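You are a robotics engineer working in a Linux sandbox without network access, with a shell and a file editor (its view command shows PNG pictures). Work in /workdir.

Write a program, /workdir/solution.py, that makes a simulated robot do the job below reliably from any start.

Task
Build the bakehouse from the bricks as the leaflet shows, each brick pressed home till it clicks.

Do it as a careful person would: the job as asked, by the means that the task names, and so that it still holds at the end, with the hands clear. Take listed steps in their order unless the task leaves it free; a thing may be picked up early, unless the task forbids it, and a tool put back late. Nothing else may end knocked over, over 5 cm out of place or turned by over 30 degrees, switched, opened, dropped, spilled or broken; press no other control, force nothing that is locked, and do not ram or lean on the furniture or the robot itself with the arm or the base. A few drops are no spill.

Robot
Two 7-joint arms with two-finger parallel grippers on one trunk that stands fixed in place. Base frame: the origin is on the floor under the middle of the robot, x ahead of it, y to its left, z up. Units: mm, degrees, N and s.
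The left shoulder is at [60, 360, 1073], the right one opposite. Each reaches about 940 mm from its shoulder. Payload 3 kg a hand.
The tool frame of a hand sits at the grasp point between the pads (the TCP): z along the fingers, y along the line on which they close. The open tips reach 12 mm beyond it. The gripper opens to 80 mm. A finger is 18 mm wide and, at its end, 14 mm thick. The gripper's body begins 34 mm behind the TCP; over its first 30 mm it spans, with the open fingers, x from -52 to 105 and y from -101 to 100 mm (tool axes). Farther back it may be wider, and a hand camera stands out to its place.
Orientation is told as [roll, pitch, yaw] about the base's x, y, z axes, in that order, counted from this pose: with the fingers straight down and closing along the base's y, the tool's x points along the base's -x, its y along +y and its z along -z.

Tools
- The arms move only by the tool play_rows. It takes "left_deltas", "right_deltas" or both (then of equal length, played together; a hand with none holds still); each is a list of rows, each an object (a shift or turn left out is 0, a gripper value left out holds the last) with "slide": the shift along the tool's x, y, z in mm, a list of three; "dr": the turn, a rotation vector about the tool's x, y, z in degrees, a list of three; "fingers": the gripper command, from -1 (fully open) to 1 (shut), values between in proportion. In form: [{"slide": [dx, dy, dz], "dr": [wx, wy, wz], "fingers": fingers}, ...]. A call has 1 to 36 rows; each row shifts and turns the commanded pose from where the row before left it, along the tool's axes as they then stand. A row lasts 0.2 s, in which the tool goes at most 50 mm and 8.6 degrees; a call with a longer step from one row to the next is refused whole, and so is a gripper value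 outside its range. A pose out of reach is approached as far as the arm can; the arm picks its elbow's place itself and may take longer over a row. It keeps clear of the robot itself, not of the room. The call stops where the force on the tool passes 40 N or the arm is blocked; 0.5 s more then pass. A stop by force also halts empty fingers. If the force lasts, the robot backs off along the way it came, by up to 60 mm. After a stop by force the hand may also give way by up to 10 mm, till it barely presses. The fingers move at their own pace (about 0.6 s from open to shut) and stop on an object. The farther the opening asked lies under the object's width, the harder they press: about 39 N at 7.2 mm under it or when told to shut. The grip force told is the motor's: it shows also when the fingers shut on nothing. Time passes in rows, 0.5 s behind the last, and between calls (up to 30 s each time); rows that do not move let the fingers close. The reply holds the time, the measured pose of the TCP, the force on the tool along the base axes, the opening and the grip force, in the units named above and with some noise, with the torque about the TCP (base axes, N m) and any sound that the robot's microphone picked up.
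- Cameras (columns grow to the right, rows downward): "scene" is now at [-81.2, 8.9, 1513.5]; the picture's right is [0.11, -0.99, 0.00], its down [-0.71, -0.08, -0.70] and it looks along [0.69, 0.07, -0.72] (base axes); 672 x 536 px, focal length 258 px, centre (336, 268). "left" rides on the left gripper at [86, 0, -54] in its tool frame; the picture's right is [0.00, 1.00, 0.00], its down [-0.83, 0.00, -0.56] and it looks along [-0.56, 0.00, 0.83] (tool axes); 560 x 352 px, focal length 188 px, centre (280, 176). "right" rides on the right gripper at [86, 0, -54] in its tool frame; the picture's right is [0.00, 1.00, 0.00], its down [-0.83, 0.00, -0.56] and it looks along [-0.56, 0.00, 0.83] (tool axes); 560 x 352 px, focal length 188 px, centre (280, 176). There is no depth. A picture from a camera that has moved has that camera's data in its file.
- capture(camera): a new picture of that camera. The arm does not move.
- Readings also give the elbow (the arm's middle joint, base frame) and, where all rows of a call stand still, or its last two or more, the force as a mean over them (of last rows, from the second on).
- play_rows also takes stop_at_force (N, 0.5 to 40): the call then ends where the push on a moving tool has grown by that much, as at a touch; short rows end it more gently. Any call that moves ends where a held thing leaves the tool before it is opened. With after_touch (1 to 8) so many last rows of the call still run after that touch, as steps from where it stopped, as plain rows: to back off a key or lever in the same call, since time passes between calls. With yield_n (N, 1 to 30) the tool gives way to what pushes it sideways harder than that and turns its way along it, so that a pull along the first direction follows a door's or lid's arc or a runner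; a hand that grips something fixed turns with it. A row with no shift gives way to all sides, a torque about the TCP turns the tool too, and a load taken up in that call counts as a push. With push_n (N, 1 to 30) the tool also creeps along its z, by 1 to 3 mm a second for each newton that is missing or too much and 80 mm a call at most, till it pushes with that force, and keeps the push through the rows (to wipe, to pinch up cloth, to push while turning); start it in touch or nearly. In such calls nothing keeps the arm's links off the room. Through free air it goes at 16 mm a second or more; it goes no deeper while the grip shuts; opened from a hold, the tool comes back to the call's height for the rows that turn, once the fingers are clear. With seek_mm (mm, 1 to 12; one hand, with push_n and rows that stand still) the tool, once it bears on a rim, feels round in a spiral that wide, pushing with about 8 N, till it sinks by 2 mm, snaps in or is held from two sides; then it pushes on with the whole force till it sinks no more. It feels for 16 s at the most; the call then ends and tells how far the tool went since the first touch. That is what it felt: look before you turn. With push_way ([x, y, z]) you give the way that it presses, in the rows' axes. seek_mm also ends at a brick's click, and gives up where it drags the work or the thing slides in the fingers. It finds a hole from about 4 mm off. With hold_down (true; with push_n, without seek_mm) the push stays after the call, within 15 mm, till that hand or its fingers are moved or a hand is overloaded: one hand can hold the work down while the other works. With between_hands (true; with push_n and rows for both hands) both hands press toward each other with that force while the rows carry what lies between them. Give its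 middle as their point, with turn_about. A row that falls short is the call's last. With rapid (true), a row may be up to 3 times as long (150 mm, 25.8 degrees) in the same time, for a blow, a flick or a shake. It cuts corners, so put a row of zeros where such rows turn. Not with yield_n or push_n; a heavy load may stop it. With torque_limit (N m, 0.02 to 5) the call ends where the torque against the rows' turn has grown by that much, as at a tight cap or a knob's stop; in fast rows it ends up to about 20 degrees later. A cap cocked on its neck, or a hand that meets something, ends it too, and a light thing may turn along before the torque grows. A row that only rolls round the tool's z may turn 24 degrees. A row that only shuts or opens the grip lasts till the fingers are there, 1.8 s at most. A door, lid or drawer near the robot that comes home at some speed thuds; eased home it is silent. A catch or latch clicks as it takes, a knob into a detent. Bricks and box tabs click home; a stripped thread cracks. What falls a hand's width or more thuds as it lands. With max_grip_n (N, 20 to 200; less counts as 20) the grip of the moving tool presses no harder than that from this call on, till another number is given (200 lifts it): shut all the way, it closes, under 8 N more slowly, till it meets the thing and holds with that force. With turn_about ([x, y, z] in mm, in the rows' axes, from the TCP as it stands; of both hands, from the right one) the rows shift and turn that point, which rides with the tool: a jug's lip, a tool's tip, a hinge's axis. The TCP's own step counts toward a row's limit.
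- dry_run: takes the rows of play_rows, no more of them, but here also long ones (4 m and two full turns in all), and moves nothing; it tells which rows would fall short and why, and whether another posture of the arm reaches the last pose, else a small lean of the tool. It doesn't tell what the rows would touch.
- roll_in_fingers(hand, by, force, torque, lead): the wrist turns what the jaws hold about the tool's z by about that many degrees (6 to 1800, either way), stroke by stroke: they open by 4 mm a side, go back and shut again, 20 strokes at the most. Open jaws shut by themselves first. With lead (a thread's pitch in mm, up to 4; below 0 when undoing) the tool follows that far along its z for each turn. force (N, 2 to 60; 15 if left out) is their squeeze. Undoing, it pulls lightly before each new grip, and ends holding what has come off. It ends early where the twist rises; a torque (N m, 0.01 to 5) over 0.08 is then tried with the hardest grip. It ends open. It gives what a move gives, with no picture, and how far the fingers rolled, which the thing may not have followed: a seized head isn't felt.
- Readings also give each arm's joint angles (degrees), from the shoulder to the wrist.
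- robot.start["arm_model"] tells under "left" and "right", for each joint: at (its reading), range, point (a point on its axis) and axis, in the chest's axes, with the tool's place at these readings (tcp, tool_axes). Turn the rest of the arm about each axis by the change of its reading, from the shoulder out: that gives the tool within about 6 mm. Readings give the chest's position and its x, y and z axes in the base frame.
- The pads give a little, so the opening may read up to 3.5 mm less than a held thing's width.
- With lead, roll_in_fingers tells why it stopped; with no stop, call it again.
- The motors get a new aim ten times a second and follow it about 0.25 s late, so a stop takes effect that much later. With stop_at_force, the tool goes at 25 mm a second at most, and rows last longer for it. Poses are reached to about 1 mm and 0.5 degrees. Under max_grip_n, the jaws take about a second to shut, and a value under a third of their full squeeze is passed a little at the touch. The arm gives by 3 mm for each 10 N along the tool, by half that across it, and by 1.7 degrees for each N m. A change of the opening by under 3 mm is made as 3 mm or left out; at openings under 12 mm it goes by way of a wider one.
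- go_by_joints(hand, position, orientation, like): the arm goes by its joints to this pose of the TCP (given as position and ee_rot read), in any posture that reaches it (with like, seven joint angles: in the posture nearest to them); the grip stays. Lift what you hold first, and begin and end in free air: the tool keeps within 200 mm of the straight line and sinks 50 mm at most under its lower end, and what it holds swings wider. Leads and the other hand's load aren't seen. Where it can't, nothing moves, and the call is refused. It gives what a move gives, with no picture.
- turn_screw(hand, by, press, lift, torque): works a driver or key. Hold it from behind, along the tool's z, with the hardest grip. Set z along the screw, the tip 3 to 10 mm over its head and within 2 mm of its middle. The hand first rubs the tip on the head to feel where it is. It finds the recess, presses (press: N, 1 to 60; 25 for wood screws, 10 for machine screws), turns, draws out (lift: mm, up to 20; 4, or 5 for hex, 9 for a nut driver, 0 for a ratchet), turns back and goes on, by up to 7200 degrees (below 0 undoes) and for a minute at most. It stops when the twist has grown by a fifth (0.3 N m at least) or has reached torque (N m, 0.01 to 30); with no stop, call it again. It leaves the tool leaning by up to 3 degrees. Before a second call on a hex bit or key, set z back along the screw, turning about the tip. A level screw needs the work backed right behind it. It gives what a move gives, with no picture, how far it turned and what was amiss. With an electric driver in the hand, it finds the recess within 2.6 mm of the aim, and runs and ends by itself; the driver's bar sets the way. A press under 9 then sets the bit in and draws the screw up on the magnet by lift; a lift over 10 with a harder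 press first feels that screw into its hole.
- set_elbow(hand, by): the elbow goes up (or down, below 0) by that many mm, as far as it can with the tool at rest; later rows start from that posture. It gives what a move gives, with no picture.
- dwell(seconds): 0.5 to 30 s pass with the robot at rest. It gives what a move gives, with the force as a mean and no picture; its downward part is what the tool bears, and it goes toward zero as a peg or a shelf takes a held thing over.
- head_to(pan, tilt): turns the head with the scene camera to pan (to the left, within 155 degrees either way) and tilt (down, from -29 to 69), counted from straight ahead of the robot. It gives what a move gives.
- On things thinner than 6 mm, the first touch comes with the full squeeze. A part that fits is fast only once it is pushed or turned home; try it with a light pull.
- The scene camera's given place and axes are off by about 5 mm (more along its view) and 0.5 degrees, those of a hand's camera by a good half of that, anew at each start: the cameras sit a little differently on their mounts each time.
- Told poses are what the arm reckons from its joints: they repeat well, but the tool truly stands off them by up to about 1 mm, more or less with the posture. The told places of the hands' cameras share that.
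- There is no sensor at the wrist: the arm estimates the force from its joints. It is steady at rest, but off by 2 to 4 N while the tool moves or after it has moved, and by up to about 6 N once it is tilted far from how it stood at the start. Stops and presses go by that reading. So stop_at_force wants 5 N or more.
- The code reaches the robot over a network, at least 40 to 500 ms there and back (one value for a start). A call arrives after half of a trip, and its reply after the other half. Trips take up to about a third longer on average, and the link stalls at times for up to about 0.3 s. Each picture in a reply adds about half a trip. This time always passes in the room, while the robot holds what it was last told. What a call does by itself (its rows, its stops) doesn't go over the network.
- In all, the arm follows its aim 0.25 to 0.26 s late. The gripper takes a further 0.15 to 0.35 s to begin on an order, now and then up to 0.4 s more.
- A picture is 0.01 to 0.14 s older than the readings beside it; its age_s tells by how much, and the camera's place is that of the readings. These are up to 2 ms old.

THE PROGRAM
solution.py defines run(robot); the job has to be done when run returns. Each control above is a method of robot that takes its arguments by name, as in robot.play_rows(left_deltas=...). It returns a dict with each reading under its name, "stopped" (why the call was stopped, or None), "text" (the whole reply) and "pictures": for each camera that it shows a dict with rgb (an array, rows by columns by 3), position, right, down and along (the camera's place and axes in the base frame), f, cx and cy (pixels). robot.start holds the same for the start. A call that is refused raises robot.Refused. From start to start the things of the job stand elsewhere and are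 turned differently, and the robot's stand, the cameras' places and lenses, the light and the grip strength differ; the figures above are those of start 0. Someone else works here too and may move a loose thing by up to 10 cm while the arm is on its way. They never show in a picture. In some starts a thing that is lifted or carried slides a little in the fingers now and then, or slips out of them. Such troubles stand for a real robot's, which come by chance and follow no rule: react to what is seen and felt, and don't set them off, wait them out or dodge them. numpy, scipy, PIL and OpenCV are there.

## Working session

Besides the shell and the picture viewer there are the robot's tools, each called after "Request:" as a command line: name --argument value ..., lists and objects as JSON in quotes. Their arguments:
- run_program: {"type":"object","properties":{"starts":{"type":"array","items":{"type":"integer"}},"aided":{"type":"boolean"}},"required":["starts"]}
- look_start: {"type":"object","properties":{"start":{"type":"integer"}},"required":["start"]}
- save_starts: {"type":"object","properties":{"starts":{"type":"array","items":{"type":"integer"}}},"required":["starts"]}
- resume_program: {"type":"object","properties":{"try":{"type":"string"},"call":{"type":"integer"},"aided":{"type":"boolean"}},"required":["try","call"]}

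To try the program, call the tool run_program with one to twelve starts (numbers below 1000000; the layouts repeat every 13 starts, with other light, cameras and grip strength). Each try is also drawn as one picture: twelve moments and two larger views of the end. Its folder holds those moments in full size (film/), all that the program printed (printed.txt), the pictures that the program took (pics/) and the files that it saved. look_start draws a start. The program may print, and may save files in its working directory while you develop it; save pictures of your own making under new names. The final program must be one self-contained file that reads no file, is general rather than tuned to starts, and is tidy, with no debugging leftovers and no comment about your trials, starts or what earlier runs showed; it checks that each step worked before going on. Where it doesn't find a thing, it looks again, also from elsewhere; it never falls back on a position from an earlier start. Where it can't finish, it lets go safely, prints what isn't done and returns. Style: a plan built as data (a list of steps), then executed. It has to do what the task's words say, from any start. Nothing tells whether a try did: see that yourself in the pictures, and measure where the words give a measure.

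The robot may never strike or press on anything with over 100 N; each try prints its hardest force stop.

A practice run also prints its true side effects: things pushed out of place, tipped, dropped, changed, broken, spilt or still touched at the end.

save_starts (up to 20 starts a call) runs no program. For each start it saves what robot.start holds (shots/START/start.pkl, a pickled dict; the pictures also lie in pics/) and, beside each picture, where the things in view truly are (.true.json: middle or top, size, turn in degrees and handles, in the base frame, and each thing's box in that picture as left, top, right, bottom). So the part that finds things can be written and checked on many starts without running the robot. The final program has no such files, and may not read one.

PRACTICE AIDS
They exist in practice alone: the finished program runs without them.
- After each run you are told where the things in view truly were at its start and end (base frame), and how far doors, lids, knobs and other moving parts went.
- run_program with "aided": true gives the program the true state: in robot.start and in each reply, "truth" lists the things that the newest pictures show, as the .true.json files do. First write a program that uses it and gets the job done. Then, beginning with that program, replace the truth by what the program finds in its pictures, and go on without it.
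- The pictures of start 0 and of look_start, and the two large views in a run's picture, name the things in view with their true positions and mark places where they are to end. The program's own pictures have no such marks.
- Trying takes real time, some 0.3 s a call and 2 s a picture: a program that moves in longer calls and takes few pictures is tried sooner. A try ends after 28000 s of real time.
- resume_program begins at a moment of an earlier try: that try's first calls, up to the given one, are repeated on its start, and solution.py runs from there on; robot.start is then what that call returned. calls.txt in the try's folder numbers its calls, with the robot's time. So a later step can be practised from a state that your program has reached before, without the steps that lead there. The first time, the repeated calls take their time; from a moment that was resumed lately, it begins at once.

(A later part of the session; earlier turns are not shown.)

```bash
cd /workdir && cat src/e_planner.py
```

```text
# ------------------------------------------------------------------------------------------
# Deciding what to do next

Grip = namedtuple("Grip", "hand tilt cost")
Pick = namedtuple("Pick", "cost arm start grip")
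Carry = namedtuple("Carry", "arm item hand start goal step")
Drag = namedtuple("Drag", "arm item hand width shift")
FINGER_ROOM, MOAT, EASY_REACH = 4.5, 22.0, 10.0
TIP_GAP = {ORANGE: 2.7, BEAM: 1.0, ROOF: 3.0, YELLOW: 3.0}


def opening(kind):
    return 2 * (kind.half[1] + FINGER_ROOM)


def tip_drop(tilt):
    """How far the lowest edge of tilted finger tips lies under the TCP."""
    return TIP * np.cos(np.radians(tilt)) + 9 * abs(np.sin(np.radians(tilt)))


@lru_cache(None)
def grips_of(kind):
    """Hand poses in a part's frame. The fingers close across its width, their tips above the studs it will sit on."""
    grips = []
    itself = Obstacles([(kind, np.eye(4))])
    slope = kind.form == "slope"
    offsets = (0,) if kind is ROUND else (0, -24, 24) if kind.half[0] > 40 else (0, -4, 4)
    for turn, tilt, offset in product((0, 180) if slope else (0,), (0, 15, -15, 25, 35, 45), offsets):
        gap = min(TIP_GAP.get(kind, 6.5), 3 if tilt > 15 else np.inf)
        hand = hand_pose((offset - 4 * (kind is ROOF), 0, gap + tip_drop(tilt)), turn, tilt)
        if itself.gap(hand, np.array(HAND_BODY)) > 1.5:
            grips.append(Grip(hand, tilt, abs(tilt) / 10 + (tilt < 0) + abs(offset) / 6))
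    return grips


def backed_off(hand):
    """The pose from which the hand takes its last look at what it will grip."""
    return hand @ pose((0, 0, -55))


class Planner:
    """Knows the table and the house so far, and picks the next carry or drag."""

    def __init__(self, arms, table):
        self.arms, self.table = arms, table
        self.base = None
        self.built = []

    @property
    def remaining(self):
        return PLAN[len(self.built):]

    @property
    def loose(self):
        return [item for item in self.table.items if item is not self.base]

    def house(self, base, steps):
        return [(step.kind, base @ step.at) for step in steps]

    def obstacles(self, without=None, base=None, steps=None):
        things = [(item.kind, item.pose) for item in self.loose if item is not without] + self.table.backdrop()
        if self.base and without is not self.base:
            base = self.base.pose if base is None else base
            things += [(BASE, base)] + self.house(base, self.built if steps is None else steps)
        return Obstacles(things)

    def identify(self):
        """Shares the parts that are still to come out among the loose items, as best fits their looks."""
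        items, kinds = self.loose, [step.kind for step in self.remaining] + [BASE] * (self.base is None)
        beliefs = np.reshape([item.belief(kind) for item in items for kind in kinds], (len(items), len(kinds)))
        matches = dict(zip(*linear_sum_assignment(beliefs, maximize=True)))
        for i, item in enumerate(items):
            item.wanted = i in matches and beliefs[i, matches[i]] > 0.1
            item.kind = kinds[matches[i]] if item.wanted else max(item.votes, key=item.votes.get)

    def items_of(self, kind):
        """The items taken for a kind, the nearest to the plate first."""
        items = [item for item in self.loose if item.wanted and item.kind is kind]
        return sorted(items, key=lambda item: norm((item.pose - self.base.pose)[:2, 3])) if self.base else items

    def step_for(self, item):
        return next((step for step in self.remaining if item.wanted and step.kind is item.kind), None)

    @staticmethod
    @lru_cache(None)
    def fittings(index):
        """For each grip that clears the house at a step: its cost, and the part's and the hand's pose on the plate."""
        step = PLAN[index]
        house = Obstacles((earlier.kind, earlier.at) for earlier in PLAN[:index]
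                          if earlier.at[2, 3] + earlier.kind.height > step.at[2, 3] + 1)
        pieces = hand_pieces(opening(step.kind))
        result = {}
        for grip in grips_of(step.kind):
            if abs(grip.tilt) <= (0 if step.kind in (BEAM, ROOF) else 15) and abs(grip.hand[0, 3]) < 10:
                for at in step.kind.stances(step.at):
                    gap = house.gap(at @ grip.hand, pieces)
                    if gap > 2.5:
                        result.setdefault(id(grip), []).append((8 / gap, at, at @ grip.hand))
        return result

    def picks(self, kind, at, obstacles):
        """The ways in which a part that lies at a pose can be gripped, the best first."""
        picks, pieces = [], hand_pieces(opening(kind))
        for start, grip in product(kind.stances(at), grips_of(kind)):
            hand = start @ grip.hand
            arms = [arm for arm in self.arms if arm.reaches(hand) and arm.reaches(backed_off(hand))]
            gap = obstacles.gap(hand, pieces) if arms else 0
            for arm in arms if gap > 1 else ():
                stay = min(norm(six(inv(arm.aim) @ backed_off(hand))) / 100, 0.8)
                strain = max(0, 1.5 - arm.spare_reach(hand) / 20) + (arm.roll(hand) / arm.ROLL_RANGE) ** 6
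                picks.append(Pick(grip.cost + 5 / gap + stay + 0.5 * strain, arm, start, grip))
        return sorted(picks, key=lambda pick: pick.cost)

    def direct(self, item, at, step, base, steps):
        """The carry from a pose straight to a step's place, if there is one."""
        fittings = self.fittings(next(i for i, other in enumerate(PLAN) if other is step))
        best = (np.inf, None)
        for pick in self.picks(step.kind, at, self.obstacles(item, base, steps)):
            for cost, goal, hand in fittings.get(id(pick.grip), ()):
                hand = base @ hand
                if pick.cost + cost < best[0] and pick.arm.reaches(hand, spare=EASY_REACH):
                    cost += pick.cost + (pick.arm.roll(hand) / pick.arm.ROLL_RANGE) ** 4
                    if cost < best[0]:
                        best = (cost, Carry(pick.arm, item, pick.start @ pick.grip.hand, pick.start, goal, step))
        return best[1]

    def placers(self, index, base, shifts=0, spare=0):
        """For each arm, whether it reaches a step's place."""
        hands = [hand for options in self.fittings(index).values() for _, _, hand in options]
        return np.array([np.any([arm.reaches(base @ hand, shifts, EASY_REACH + spare) for hand in hands], 0)
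                         for arm in self.arms])

    def in_the_way(self, item, shift):
        """The other things that lie on an item's way, or too near where it ends."""
        goal = item.footprint + shift[:2]
        way = hull(np.r_[item.footprint, goal])
        return [other for other in self.loose if other is not item and (
            distance_between(other.footprint, goal) < MOAT - 8 * (not shift.any())
            or shift.any() and distance_between(other.footprint, way) < 8)]

    def on_the_top(self, outline, shifts):
        """For each shift, whether an outline lies well within the table top."""
        inside = cv2.distanceTransform(self.table.known_top(), cv2.DIST_L2, 3) * self.table.CELL
        cells = np.clip(self.table.cells(outline + shifts[:, None, :2]), 0, np.subtract(self.table.SHAPE, 1))
        return inside[cells[..., 1], cells[..., 0]].min(1) > 20

    def site_shift(self):
        """Where to the base plate is best slid so that the arms can build on it with the fewest extra moves."""
        shifts = np.array([(x, y, 0) for x in range(-300, 101, 20) for y in range(-400, 401, 20)], float)
        moved = shifts.any(1)
        cost = np.where(moved & ~self.on_the_top(self.base.footprint, shifts), np.inf, moved + norm(shifts, axis=1) / 300)
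        taken = []
        for index in range(len(self.built), len(PLAN)):
            can = self.placers(index, self.base.pose, shifts, 14 * moved)
            item = next((item for item in self.items_of(PLAN[index].kind) if item not in taken), None)
            taken.append(item)
            far = np.array([norm(item.pose[:2, 3] - arm.shoulder[:2]) if item else 0 for arm in self.arms])
            extra = (far > 770) * (1.0 if far.min() < 770 else 0.5 * (far > far.min()))
            cost += np.where(can, extra[:, None], np.inf).min(0)
        best = (np.inf, None)
        for i in np.argsort(cost):
            if cost[i] >= best[0]:
                break
            total = cost[i] + len(self.in_the_way(self.base, shifts[i]))
            if total < best[0]:
                best = (total, shifts[i])
        return best[1]

    def spots(self, item, site):
        """Free poses on the table for a part, the nearest first; they keep clear of the plate and its way."""
        others = [other.footprint for other in self.loose if other is not item]
        plate = footprint(BASE, site)
        zones = [(outline, 26) for outline in others] + [(plate, 50), (hull(np.r_[plate, self.base.footprint]), 24)]
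        free = self.table.known_top()
        for outline, _ in zones:
            cv2.fillConvexPoly(free, self.table.cells(outline), 0)
        room = cv2.distanceTransform(free, cv2.DIST_L2, 3)[::3, ::3] * self.table.CELL
        rows, columns = np.nonzero(room > 22 + min(item.kind.half))
        places = self.table.CORNER + 3 * self.table.CELL * np.c_[columns, rows]
        cost = norm(places - item.pose[:2, 3], axis=1) - 2 * np.minimum(room[rows, columns], 35 + max(item.kind.half))
        nearest = np.min([norm(places - arm.shoulder[:2], axis=1) for arm in self.arms], 0)
        for i in np.argsort(cost):
            for turn in (0, 30, -30, 60, -60, 90, -90, 135, -135, 180) if 480 < nearest[i] < 745 else ():
                at = flat(*places[i], self.table.height, yaw_of(item.pose) + turn)
                outline = footprint(item.kind, at)
                if ((turn or norm(places[i] - item.pose[:2, 3]) > 15)
                        and all(distance_between(outline, zone) > margin for zone, margin in zones)):
                    yield at

    def set_aside(self, item, site, picks=None, avoid=None):
        """A carry to a free spot: one from which the part can be built in later, if there is any."""
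        step, obstacles = self.step_for(item), self.obstacles(item)
        picks = self.picks(item.kind, item.pose, obstacles) if picks is None else picks
        if not picks:
            return None
        index = next((i for i, other in enumerate(PLAN) if other is step), None)
        placers = [arm for arm, can in zip(self.arms, self.placers(index, site)) if can] if step else self.arms
        pieces, fallback, tries = hand_pieces(opening(item.kind)), None, 0
        for at in self.spots(item, site):
            near = any(norm(at[:2, 3] - arm.shoulder[:2]) < 755 for arm in placers)
            if (fallback and not near) or (avoid is not None and distance_between(footprint(item.kind, at), avoid) < 24):
                continue
            for pick in picks[:12]:
                goal = at @ inv(item.pose) @ pick.start
                hand = goal @ pick.grip.hand
                if pick.arm.reaches(hand, spare=EASY_REACH) and obstacles.gap(hand, pieces) > 5:
                    move = Carry(pick.arm, item, pick.start @ pick.grip.hand, pick.start, goal, None)
                    if step is None or near and self.direct(item, at, step, site, PLAN[:index]):
                        return move
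                    fallback, tries = fallback or move, tries + near
                    break
            if tries > 150:
                break
        return fallback

    def shelf_for(self, arm, item):
        """A free pose on the table for the part that an arm holds."""
        obstacles, pieces = self.obstacles(), hand_pieces(opening(item.kind))
        for at in self.spots(item, self.base.pose):
            hand = at @ inv(arm.load.at)
            if arm.reaches(hand, spare=EASY_REACH) and obstacles.gap(hand, pieces) > 5:
                return at
        raise Trouble(f"there is no free spot for the {item.kind.name}")

    def pressing(self, step):
        """An arm and a pose on the plate that put shut fingers on a part's studs, unless these are covered."""
        kind, options = step.kind, []
        top = carry(step.at, (10.5 - kind.half[0] if kind.form == "slope" else 0, 0, kind.height + STUD_HEIGHT))
        higher = Obstacles((other.kind, other.at) for other in self.built if other.at[2, 3] + other.kind.height > top[2])
        for arm, tilt, yaw in product(self.arms, (0, 15, 25, 35), (0, 180, 90, 270)):
            local = hand_pose(top + (0, 0, tip_drop(tilt)), yaw, tilt)
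            hand = self.base.pose @ local
            if (higher.gap(local, hand_pieces(SHUT)) > 0.5 and arm.reaches(hand, spare=EASY_REACH / 2)
                    and arm.reaches(backed_off(hand))):
                away = min(norm(six(inv(arm.aim) @ hand)) / 100, 2)
                options.append((tilt / 10 + (yaw % 180 > 0) + away, arm, local))
        return min(options, key=lambda option: option[0])[1:] if options else None

    def drag(self, item, shift):
        """A way to slide an item by pressing the finger tips on it."""
        if item is self.base:
            width, points = 56, [(u, v) for u in (0, -40, 40) for v in (0, -28, 28)]
            things = self.house(item.pose, self.built)
        else:
            width, points = SHUT, [(10.5 - item.kind.half[0] if item.kind.form == "slope" else 0, 0)]
            things = []
            lever = carry(inv(item.pose), carry(item.pose, (*points[0], 0)) + 11 * shift / norm(shift))
            if (abs(lever[:2]) > item.kind.half).any():
                return None
        pieces, others, own = hand_pieces(width), self.obstacles(item), Obstacles(things)
        best = (np.inf, None)
        for arm, point, tilt, yaw in product(self.arms, points, (0, 15, 25, 35, 45, 50), range(0, 360, 15)):
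            place = carry(item.pose, (*point, item.kind.height + STUD_HEIGHT + tip_drop(tilt)))
            hand = hand_pose(place, yaw_of(item.pose) + yaw, tilt)
            tips = carry(inv(item.pose) @ hand, [(0, side * (width / 2 + 7), 0) for side in (-1, 1)])
            cost = (tilt / 15 + norm(point) / 30 + (arm.roll(hand) / arm.ROLL_RANGE) ** 4
                    + max(0, 1.5 - arm.spare_reach(hand) / 10)
                    + min(norm(six(inv(arm.aim) @ backed_off(hand))) / 100, 0.8))
            if (cost < best[0] and (item is not self.base or (abs(tips[:, :2]) < np.subtract(BASE.half, 6)).all())
                    and arm.reaches(hand, np.array([0 * shift, shift])).all() and arm.reaches(backed_off(hand))
                    and own.gap(hand, pieces) > 4
                    and all(others.gap(shifted(hand, s * shift), pieces) > 2 for s in np.linspace(0, 1, 9))):
                best = (cost, Drag(arm, item, hand, width, shift))
        return best[1]

    def slide_free(self, item, site):
        """Slides a part that no grip gets at to where one does, or first clears its way."""
        options, plate = [], self.base.footprint
        fixed = Obstacles(self.table.backdrop() + [(BASE, self.base.pose)] + self.house(self.base.pose, PLAN))
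        for angle, length in product(range(0, 360, 15), (40, 60, 80, 110)):
            shift = length * np.array([np.cos(np.radians(angle)), np.sin(np.radians(angle)), 0])
            way = hull(np.r_[item.footprint, item.footprint + shift[:2]])
            if (distance_between(way, plate) > min(10, distance_between(item.footprint, plate) - 1)
                    and self.on_the_top(item.footprint, shift[None])[0]
                    and any(pick.arm.reaches(pick.start @ pick.grip.hand, spare=2 * EASY_REACH)
                            for pick in self.picks(item.kind, shifted(item.pose, shift), fixed))):
                blockers = self.in_the_way(item, shift)
                options.append((len(blockers), length, abs(angle - 180), shift, blockers, way))
        for _, _, _, shift, blockers, way in sorted(options, key=lambda option: option[:3]):
            move = self.set_aside(blockers[0], site, avoid=way) if blockers else self.drag(item, shift)
            if move:
                return move
        return None

    def move_away(self, item, site):
        """Any move that gets a part toward a better spot: a carry, clearing its neighbours, or a drag."""
        move = self.set_aside(item, site)
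        fixed = Obstacles(self.table.backdrop() + [(BASE, self.base.pose)] + self.house(self.base.pose, self.built))
        if move is None and self.picks(item.kind, item.pose, fixed):
            room = footprint(UNKNOWN, item.pose @ np.diag([3.0, 3.0, 1, 1]))
            near = sorted((other for other in self.loose if other is not item and distance_between(other.footprint, room) < 20),
                          key=lambda other: distance_between(other.footprint, item.footprint))
            move = next(filter(None, (self.set_aside(other, site, avoid=room) for other in near)), None)
        return move or self.slide_free(item, site)

    def gets_harder(self, item):
        """Whether the growing house would hinder a pick: next to it, or so far off that the wrist passes low."""
        if distance_between(item.footprint, self.base.footprint) < 110:
            if not self.picks(item.kind, item.pose, self.obstacles(item, steps=PLAN[:len(self.built) + 1])):
                return True
        return (min(norm((item.pose[:3, 3] - arm.shoulder)[:2]) for arm in self.arms) > 760
                and all(pick.grip.tilt > 15 for pick in self.picks(item.kind, item.pose, Obstacles([]))))

    def next_move(self, item):
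        """The next thing to do toward building an item in as the next step."""
        shift = self.site_shift()
        if shift is None:
            return None
        site = shifted(self.base.pose, shift)
        blockers = self.in_the_way(self.base, shift)
        blockers.sort(key=lambda other: min(norm(other.pose[:3, 3] - arm.aim[:3, 3]) for arm in self.arms))
        move = next(filter(None, (self.move_away(other, site) for other in blockers)), None)
        if move or shift.any():
            return move or self.drag(self.base, shift)
        for other in self.loose:
            if other is not item and other.wanted and self.gets_harder(other):
                move = move or self.move_away(other, site)
        return move or self.direct(item, item.pose, self.remaining[0], site, self.built) or self.move_away(item, site)
```

```bash
cd /workdir && cat src/f_builder.py
```

```text
# ------------------------------------------------------------------------------------------
# Doing it

Load = namedtuple("Load", "item kind gripped at")  # the part's pose in the tool frame, at the grip and now
IN_HAND, ROUND_IN_HAND, AS_GRIPPED = (3, 0.5, 2, 0.2, 4, 0.4), (3, 0.5, 2, 0, 0, 0), (3, 0.5, 0, 0, 0, 0)
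SLID = 2.2  # a held part that seems this much lower than it was gripped has slid in the fingers
FIT_BIAS = 0.35  # rounded edges make a held part seem this much farther from the camera than it is
ON_SITE = (10, 10, 2, 0.5, 0.5, 5)
HOVER, READY = 32.0, 6.5  # heights of a part over its seat: clear of its neighbours, and just over the studs
LIGHT_PARTS = (BASE, ORANGE, WHITE, ARCH, GREY, RED)  # glare spoils their looks least
TRIES = 8
RUBS = ((0.7, 2.2), (2.0, 3.8))  # first and last radius of each spiral


class Builder:
    """Looks, grips, carries and presses."""

    def __init__(self, robot):
        self.robot = robot
        self.arms = [Arm(robot, side) for side in ("left", "right")]
        self.table = TableMap(0.0)
        self.planner = Planner(self.arms, self.table)
        self.surveys = 0

    # Moving about

    def travel(self, arm, goal, width=None):
        """Goes up, across and down to a goal, or to as low above it as is safe. The other arm makes room."""
        for other in self.arms:
            if other is not arm or arm.twisted:
                self.park(other)
        self.cruise(arm, goal, width)

    def park(self, arm):
        if norm(six(inv(arm.home) @ arm.aim)) > 10:
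            self.cruise(arm, arm.home)
        if arm.twisted:
            arm.swing_home()

    def cruise(self, arm, goal, width=None):
        obstacles = self.planner.obstacles()
        pieces = np.r_[hand_pieces(arm.width), hand_pieces(arm.width if width is None else width)]
        if arm.load:
            pieces = np.r_[pieces, [carry(arm.load.at, arm.load.kind.box)]]

        def safe_height(tool, z):
            z = max(z, self.table.height + 30 + tool[2, 3] - carry(tool, pieces)[..., 2].min())
            while z < self.table.height + 240 and obstacles.gap(at_height(tool, z), pieces) < 8:
                z += 4
            return z

        top = max(arm.aim[2, 3], goal[2, 3])
        for tool in arm.route(arm.aim, goal, 12):
            top = safe_height(tool, top)
        arm.move(at_height(arm.aim, top), at_height(goal, top), at_height(goal, safe_height(goal, goal[2, 3])),
                 width=width)

    # Looking

    def house_cover(self, view, margin):
        base = self.planner.base
        things = [(BASE, base.pose)] + self.planner.house(base.pose, self.planner.built) if base else []
        return view.cover([carry(at, kind.shell) for kind, at in things], margin)

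    def load_cover(self, view, arm):
        return view.cover([carry(view.tool @ arm.load.at, arm.load.kind.box)] if arm.load else [], 4)

    def base_has_moved(self, view, hidden):
        inner = view.cover([carry(self.planner.base.pose, corners((-68, 68), (-36, 36), (PLATE,)))]) & ~hidden
        return (inner & (view.family == TABLE)).sum() > 0.08 * inner.sum() + 40

    def note(self, view, arm):
        """Enters a picture in the map; returns the items in it with their sightings."""
        covered = self.load_cover(view, arm)
        if self.planner.base and self.base_has_moved(view, view.blind | covered):
            self.find_base(arm)
        seen = self.table.note(view, covered | self.house_cover(view, 5))
        self.planner.identify()
        return seen

    def look_down(self, arm, place, height=175):
        self.travel(arm, arm.overhead(place, self.table.height + height), None if arm.load else SHUT)
        return arm.look()

    def survey(self, arm):
        """Looks over the arm's half of the table, from other places each time."""
        x, spread = ((730, 0), (680, 50), (790, -50))[self.surveys // 2 % 3]
        self.surveys += 1
        views = []
        for y in (450, 270, 90):
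            views.append(self.look_down(arm, (x, arm.sign * (y + spread))))
            self.note(views[-1], arm)
        return views

    def get_bearings(self):
        """Finds the table and what is on it, and where each camera really sits."""
        views = [(View(self.robot.start["pictures"][arm.side], arm.mount, OPEN), arm) for arm in self.arms]
        for arm in self.arms:
            arm.swing_home()
        self.planner.base, self.table.items = None, []
        self.table.height = self.find_table(views)
        for view, arm in views:
            self.note(view, arm)
        heights = []
        for arm in self.arms:
            views += [(view, arm) for view in self.survey(arm)]
            heights.append(self.calibrate(arm))
        self.table.height, self.table.items = np.mean(heights), []
        for view, arm in views:
            view.use_mount(arm.mount)
            self.note(view, arm)
        self.planner.base = self.find(BASE)
        self.table.items.remove(self.planner.base)
        self.set_base(self.planner.base.pose)
        self.find_base(min(self.arms, key=lambda arm: norm(arm.shoulder - self.planner.base.pose[:3, 3])))

    def find_table(self, views):
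        heights = [height for view, _ in views if (height := gauge_table(view))]
        for (x, y), arm in product(((700, 160), (720, 330), (660, 250)), self.arms):
            if not heights:
                arm.move(arm.overhead((x, arm.sign * y), arm.aim[2, 3]), width=SHUT)
                views.append((arm.look(), arm))
                arm.move(arm.home)
                heights = [height for view, _ in views[-1:] if (height := gauge_table(view))]
        if not heights:
            raise Trouble("the base plate is nowhere to be seen")
        return np.mean(heights)

    def calibrate(self, arm):
        """Looks at one part from all round to find how the camera sits on the hand; returns the table's height."""
        def stations(item):
            place, obstacles = item.pose[:3, 3], self.planner.obstacles()
            turns = [(140, 0), (45, 0), (0, 30), (-45, 0), (-90, 30), (-140, 0), (-135, 30)]
            poses = [hand_pose(place + (0, 0, 12), arm.azimuth(place) + arm.sign * (roll + arm.ROLL_MIDDLE), tilt)
                     @ pose((10, 0, -65 - tilt)) for roll, tilt in turns[::-1]]
            return [tool for tool in poses if arm.reaches(tool, spare=5) and arm.spare_reach(tool) < 290
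                    and obstacles.gap(tool, hand_pieces(SHUT)) > 15]

        def merit(item):
            return len(stations(item)) + {BASE: 1, ORANGE: 0.6, WHITE: 0.5, RED: -1}.get(item.kind, 0)

        tried = []
        for _ in range(5):
            item = max((item for item in self.table.items if item.kind in LIGHT_PARTS and item not in tried),
                       key=merit, default=None)
            if item is None:
                break
            tried.append(item)
            sights, guess = [], item.pose
            for tool in stations(item):
                self.travel(arm, tool, SHUT)
                view = arm.look()
                fit = measure(view, [(item.kind, np.eye(4))], guess, view.blind, (10, 10, 10, 0.5, 0.5, 10), 25, 15)
                if fit and fit.misfit < 0.7:
                    sights.append((view, fit))
                    guess = level(fit.pose, guess[2, 3])
            if len(sights) >= 5:
                _, at, discord = solve_mount(sights, guess, 30)
                if discord < 1.5 and abs((height := self.touch(arm, item.kind, at)) - at[2, 3]) < 5:
                    arm.mount = solve_mount(sights, at_height(at, height), 0.1)[0]
                    return height
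            self.survey(arm)
        raise Trouble(f"the {arm.side} camera couldn't be calibrated")

    def touch(self, arm, kind, at):
        """The table's height, from a light touch on a part's studs."""
        top = kind.height + STUD_HEIGHT + TIP
        hand = arm.drawn_in(hand_pose(at[:3, 3] + (0, 0, top), heading(arm.aim)))
        self.travel(arm, shifted(hand, (0, 0, 20)), SHUT)
        arm.feel(shifted(hand, (0, 0, -9)))
        height = arm.tool[2, 3] - top
        arm.rise(40)
        return height

    def find(self, kind):
        """An item of a kind; where there is none, or it is in doubt, the table is searched again."""
        for least in (0.45, 0.35, 0.2, 0.1):
            self.planner.identify()
            for item in self.planner.items_of(kind):
                if item.belief(kind) > least:
                    return item
            for arm in self.arms:
                self.survey(arm)
        raise Trouble(f"no {kind.name} is to be found")

    def house_group(self):
        return [(BASE, np.eye(4))] + [(step.kind, step.at) for step in self.planner.built]

    def set_base(self, at):
        base = self.planner.base
        base.pose = level(at, self.table.height)
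        self.table.mark(base.footprint)

    def find_base(self, arm):
        """Finds the base plate anew, with the house on it, wherever it may have been moved."""
        for height in (200, 240, 170):
            view = self.look_down(arm, self.planner.base.pose[:2, 3], height)
            hidden = view.blind | self.load_cover(view, arm)
            for patch in sorted(patches_of((view.family == GREENISH) & ~hidden), key=np.sum)[-1:]:
                middle = view.on_plane(pixels_of(patch), self.table.height + PLATE).mean(0)
                last = self.planner.base.pose
                guess = flat(*middle[:2], self.table.height, yaw_of(last))
                guess = match_outline(view, BASE, patch, hidden | (view.family > GREENISH), guess, 50, 90)
                stances = sorted(BASE.stances(guess), key=lambda at: abs(wrap(yaw_of(at) - yaw_of(last))))
                fits = [measure(view, self.house_group(), at, hidden, ON_SITE) for at in stances[:1 + len(self.planner.built)]]
                if any(fits):
                    return self.set_base(min(filter(None, fits), key=lambda fit: fit.misfit).pose)
        raise Trouble("the base plate can't be made out")

    def inspect(self, arm, item, hand, width):
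        """Takes a close look at what the hand is about to touch."""
        self.travel(arm, backed_off(hand), width)
        view = arm.look()
        sighting = self.note(view, arm).get(item)
        if item is self.planner.base:
            fit = measure(view, self.house_group(), item.pose, view.blind, ON_SITE)
            self.set_base(fit.pose) if fit else self.find_base(arm)
        elif sighting:
            guess = level(item.pose, self.table.height)
            fit = examine(view, item.kind, sighting.patch, guess, view.blind | self.house_cover(view, 3))
            item.pose = level(fit.pose, self.table.height)
        else:
            if item in self.table.items:
                self.table.items.remove(item)
            self.note(self.look_down(arm, item.pose[:2, 3]), arm)

    def measure_load(self, arm, view, behind=()):
        """Measures the held part in the fingers. Its height and tilt are those of the grip, unless it has slid."""
        _, kind, gripped, at = arm.load
        pads = [(PAD, view.tool @ pose((0, side * (kind.half[1] + 4.7), 0))) for side in (-1, 1)]

        def fitted(guess, leeway):
            fit = fit_looks(view, [(kind, np.eye(4))], view.tool @ guess, leeway, (2.2, 1.5, 1.0, 0.8, 0.7),
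                            np.zeros_like(view.hand), [*behind, *pads], view.tool @ gripped)
            return six(inv(view.tool @ gripped) @ fit.pose), fit.misfit

        change, misfit = fitted(at, ROUND_IN_HAND if kind is ROUND else IN_HAND)
        if change[2] > -SLID:
            change = fitted(gripped, AS_GRIPPED)[0] if kind is ROUND else change * (1, 1, 0, 0, 0, 1)
        at = shifted(gripped @ pose(change[:3], change[3:]), (0 if kind is ROUND else FIT_BIAS, 0, 0))
        arm.load = arm.load._replace(at=at)
        if misfit > 0.95:
            raise Trouble(f"the {kind.name} doesn't sit right in the fingers")

    def measure_seat(self, arm, goal, radius):
        """Measures the house and the held part in one picture; returns the hand's pose with the part home."""
        view = arm.look()
        self.check_grip(arm)
        hidden, group = view.blind | self.load_cover(view, arm), self.house_group()
        fit = measure(view, group, self.planner.base.pose, hidden, ON_SITE, radius)
        if not fit:
            raise Trouble("the house isn't where it was")
        self.set_base(fit.pose)
        self.measure_load(arm, view, [(kind, fit.pose @ at) for kind, at in group])
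        seat = shifted(fit.pose @ goal, (arm.tool - view.tool)[:3, 3])
        return level(seat, self.table.height + goal[2, 3]) @ inv(arm.load.at)

    # Handling

    def check_grip(self, arm):
        if not arm.spans(arm.load.kind):
            raise Trouble(f"the {arm.load.kind.name} isn't held by its sides")

    def pick_up(self, arm, item, start, hand):
        kind = item.kind
        self.travel(arm, shifted(hand, (0, 0, 25)), opening(kind))
        if arm.feel(hand) and arm.tool[2, 3] > hand[2, 3] + 2.5:
            raise Trouble(f"the fingers met something beside the {kind.name}")
        arm.set_fingers(SHUT)
        if not arm.spans(kind):
            raise Trouble(f"the fingers didn't shut on the {kind.name}")
        off = six(inv(start) @ hand @ inv(arm.tool) @ start) * (1, 0, 1, 0, 1, 0)
        gripped = inv(hand) @ start @ pose(off[:3], off[3:])
        arm.load = Load(item, kind, gripped, gripped)
        self.table.items = [other for other in self.table.items if other is not item]
        arm.move(shifted(hand, (0, 0, 3)), shifted(hand, (0, 0, 35)))
        self.check_grip(arm)
        self.measure_load(arm, arm.look())

    def put_down(self, arm, goal):
        item, hand = arm.load.item, goal @ inv(arm.load.at)
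        self.travel(arm, shifted(hand, (0, 0, 30)))
        self.note(arm.look(), arm)
        if self.planner.obstacles().gap(hand, np.r_[hand_pieces(arm.width + 10), [carry(arm.load.at, item.kind.box)]]) < 1:
            raise Trouble(f"the spot for the {item.kind.name} isn't free")
        arm.feel(shifted(hand, (0, 0, -1.5)))
        item.pose = goal
        self.table.items.append(item)
        self.let_go(arm)

    def let_go(self, arm):
        """Eases the grip before it opens, as a part springs from a hard one."""
        kind, arm.load = arm.load.kind, None
        arm.set_fingers(SHUT, squeeze=20)
        arm.set_fingers(opening(kind), squeeze=20)
        arm.rise(45)

    def drag(self, move):
        arm = move.arm
        self.travel(arm, shifted(move.hand, (0, 0, 20)), move.width)
        arm.feel(shifted(move.hand, (0, 0, -2)))
        arm.wipe([arm.aim] * 3)
        if not -7 < arm.tool[2, 3] - move.hand[2, 3] < 4:
            raise Trouble(f"the fingers didn't come to rest on the {move.item.kind.name}")
        start = arm.tool
        arm.wipe(arm.way(arm.aim, shifted(arm.aim, move.shift), max(5, norm(move.shift) / 35)))
        move.item.pose = shifted(move.item.pose, (arm.tool - start)[:3, 3] * (1, 1, 0))
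        arm.rise(45)
        if move.item is self.planner.base:
            self.set_base(move.item.pose)
            self.find_base(arm)

    # Building

    def line_up(self, arm, goal):
        """Brings the held part over its studs by sight, keeping off its neighbours.
        Returns the hand's pose with the part home, and the side on which there is room."""
        beside = [step.at[:3, 3] for step in self.planner.built if step.at[2, 3] + step.kind.height > goal[2, 3] + 1]
        away = (goal[:3, 3] - np.mean(beside, 0)) * (1, 1, 0) if beside else np.zeros(3)
        away = self.planner.base.pose[:3, :3] @ away / (norm(away) + 1e-9)
        self.travel(arm, shifted(self.planner.base.pose @ goal @ inv(arm.load.at), 1.5 * away + (0, 0, HOVER)))
        home = self.measure_seat(arm, goal, 15)
        for _ in range(3):
            arm.move(at_height(shifted(home, 1.5 * away), arm.aim[2, 3]))
            if arm.feel(shifted(home, 1.5 * away + (0, 0, READY + 1))):
                raise Trouble(f"the {arm.load.kind.name} met something on its way down")
            last, home = home, self.measure_seat(arm, goal, 0)
            if norm(six(inv(last) @ home)) < 3:
                break
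        return home, away

    @property
    def clicks(self):
        """How many parts are fast: each clicks once as it goes home, and pops if it comes loose."""
        return sum(arm.heard["click"] - arm.heard["pop"] for arm in self.arms)

    def set_on(self, arm, goal):
        """Presses the held part onto its studs and lets go once they take it; returns how far over its seat it is."""
        clicks = self.clicks
        for _ in range(3):
            home, away = self.line_up(arm, goal)
            swing = (4 * away if away.any() else carry(flat(0, 0, 0, heading(home)), (3, 3, 0))) + (0, 0, 6)
            arm.settle(shifted(home, 0.1 * away + (0, 0, READY)), swing)
            gap = arm.push_home(home[2, 3], RUBS)
            if self.clicks > clicks or gap < LED_IN:
                self.let_go(arm)
                return gap
            arm.rise(READY + 2 - gap)
        raise Trouble(f"the {arm.load.kind.name} doesn't go onto its studs")

    def press(self, arm, local):
        """Presses on the house with shut fingers; returns how much too high they stayed."""
        self.inspect(arm, self.planner.base, self.planner.base.pose @ local, SHUT)
        hand = self.planner.base.pose @ local
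        self.travel(arm, shifted(hand, (0, 0, 20)), SHUT)
        gap = arm.tool[2, 3] - hand[2, 3] if arm.feel(shifted(hand, (0, 0, 5.5))) else arm.push_home(hand[2, 3])
        arm.rise(40)
        return gap

    def build_in(self, move):
        """Carries a part to its place and makes sure that it is home; one that only rests there is gripped anew."""
        arm, item, hand, start, goal, step = move
        grip, clicks = inv(start) @ hand, self.clicks
        for _ in range(3):
            self.pick_up(arm, item, start, start @ grip)
            gap = self.set_on(arm, goal)
            for _ in range(2):
                if (self.clicks <= clicks or abs(gap) > HOME) and (pressing := self.planner.pressing(step)):
                    gap = self.press(*pressing)
            if abs(gap) < HOME:
                return self.planner.built.append(step)
            if not 0 < gap < 2 * STUD_HEIGHT:
                break
            start = shifted(self.planner.base.pose @ goal, (0, 0, gap))
        raise Trouble(f"the {step.kind.name} didn't stay on its studs")

    def firm_up(self):
        """While a click is missing, presses on the parts that lie open, the newest first."""
        for step in 2 * self.planner.built[::-1]:
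            if self.clicks < len(self.planner.built) and (pressing := self.planner.pressing(step)):
                self.press(*pressing)

    def perform(self, move):
        if isinstance(move, Drag):
            self.drag(move)
        elif move.step:
            self.build_in(move)
        else:
            self.pick_up(move.arm, move.item, move.start, move.hand)
            self.put_down(move.arm, move.goal)

    def advance(self, step):
        """Makes one move toward a step, once a close look has borne the move out."""
        looked_at = None
        for _ in range(6):
            move = self.planner.next_move(self.find(step.kind))
            if move is None:
                self.table.items = [item for item in self.planner.loose if item.wanted and item.kind is not step.kind]
                for arm in self.arms:
                    self.survey(arm)
                raise Trouble(f"there is no way to get at the {step.kind.name}")
            if (looked_at and move.arm is looked_at.arm and move.item is looked_at.item
                    and norm(six(inv(looked_at.hand) @ move.hand)) < 25):
                return self.perform(move)
            self.inspect(move.arm, move.item, move.hand, move.width if isinstance(move, Drag) else opening(move.item.kind))
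            looked_at = move
        raise Trouble(f"the looks at the {step.kind.name} don't agree")

    def build(self, step):
        for _ in range(30):
            if any(done is step for done in self.planner.built):
                return self.firm_up()
            self.advance(step)
        raise Trouble(f"the {step.kind.name} gets no nearer to its place")

    # Getting out of trouble

    def free_hand(self, arm):
        """Lifts a hand clear, looks at what is under it, and puts away what it still holds."""
        if not arm.load and arm.width > 5:
            arm.set_fingers(SHUT if arm.reply[arm.side + "_finger_force"] > 15 else arm.width, squeeze=20)
            arm.set_fingers(min(arm.width + 8, OPEN))
        arm.rise(40)
        if arm.twisted:
            self.park(arm)
        elif self.planner.base:
            self.note(self.look_down(arm, arm.aim[:2, 3]), arm)
        if arm.load:
            self.put_down(arm, self.planner.shelf_for(arm, arm.load.item))

    def recover(self):
        for arm, _ in product(self.arms, range(3)):
            try:
                if arm.load or arm.aim[2, 3] < self.table.height + 165:
                    self.free_hand(arm)
            except Trouble as trouble:
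                print(f"While recovering: {trouble}.")

    def persist(self, action, *arguments):
        """Does something, starting over after each trouble; tells whether it got done."""
        for _ in range(TRIES):
            try:
                action(*arguments)
                return True
            except Trouble as trouble:
                print(f"Trying again, since {trouble}.")
                self.recover()
        return False


def run(robot):
    builder = Builder(robot)
    if builder.persist(builder.get_bearings):
        for step in PLAN:
            if not builder.persist(builder.build, step):
                break
    for arm in builder.arms:
        builder.persist(builder.park, arm)
    for step in builder.planner.remaining:
        print(f"Not done: step {step.number}, the {step.kind.name}.")
```

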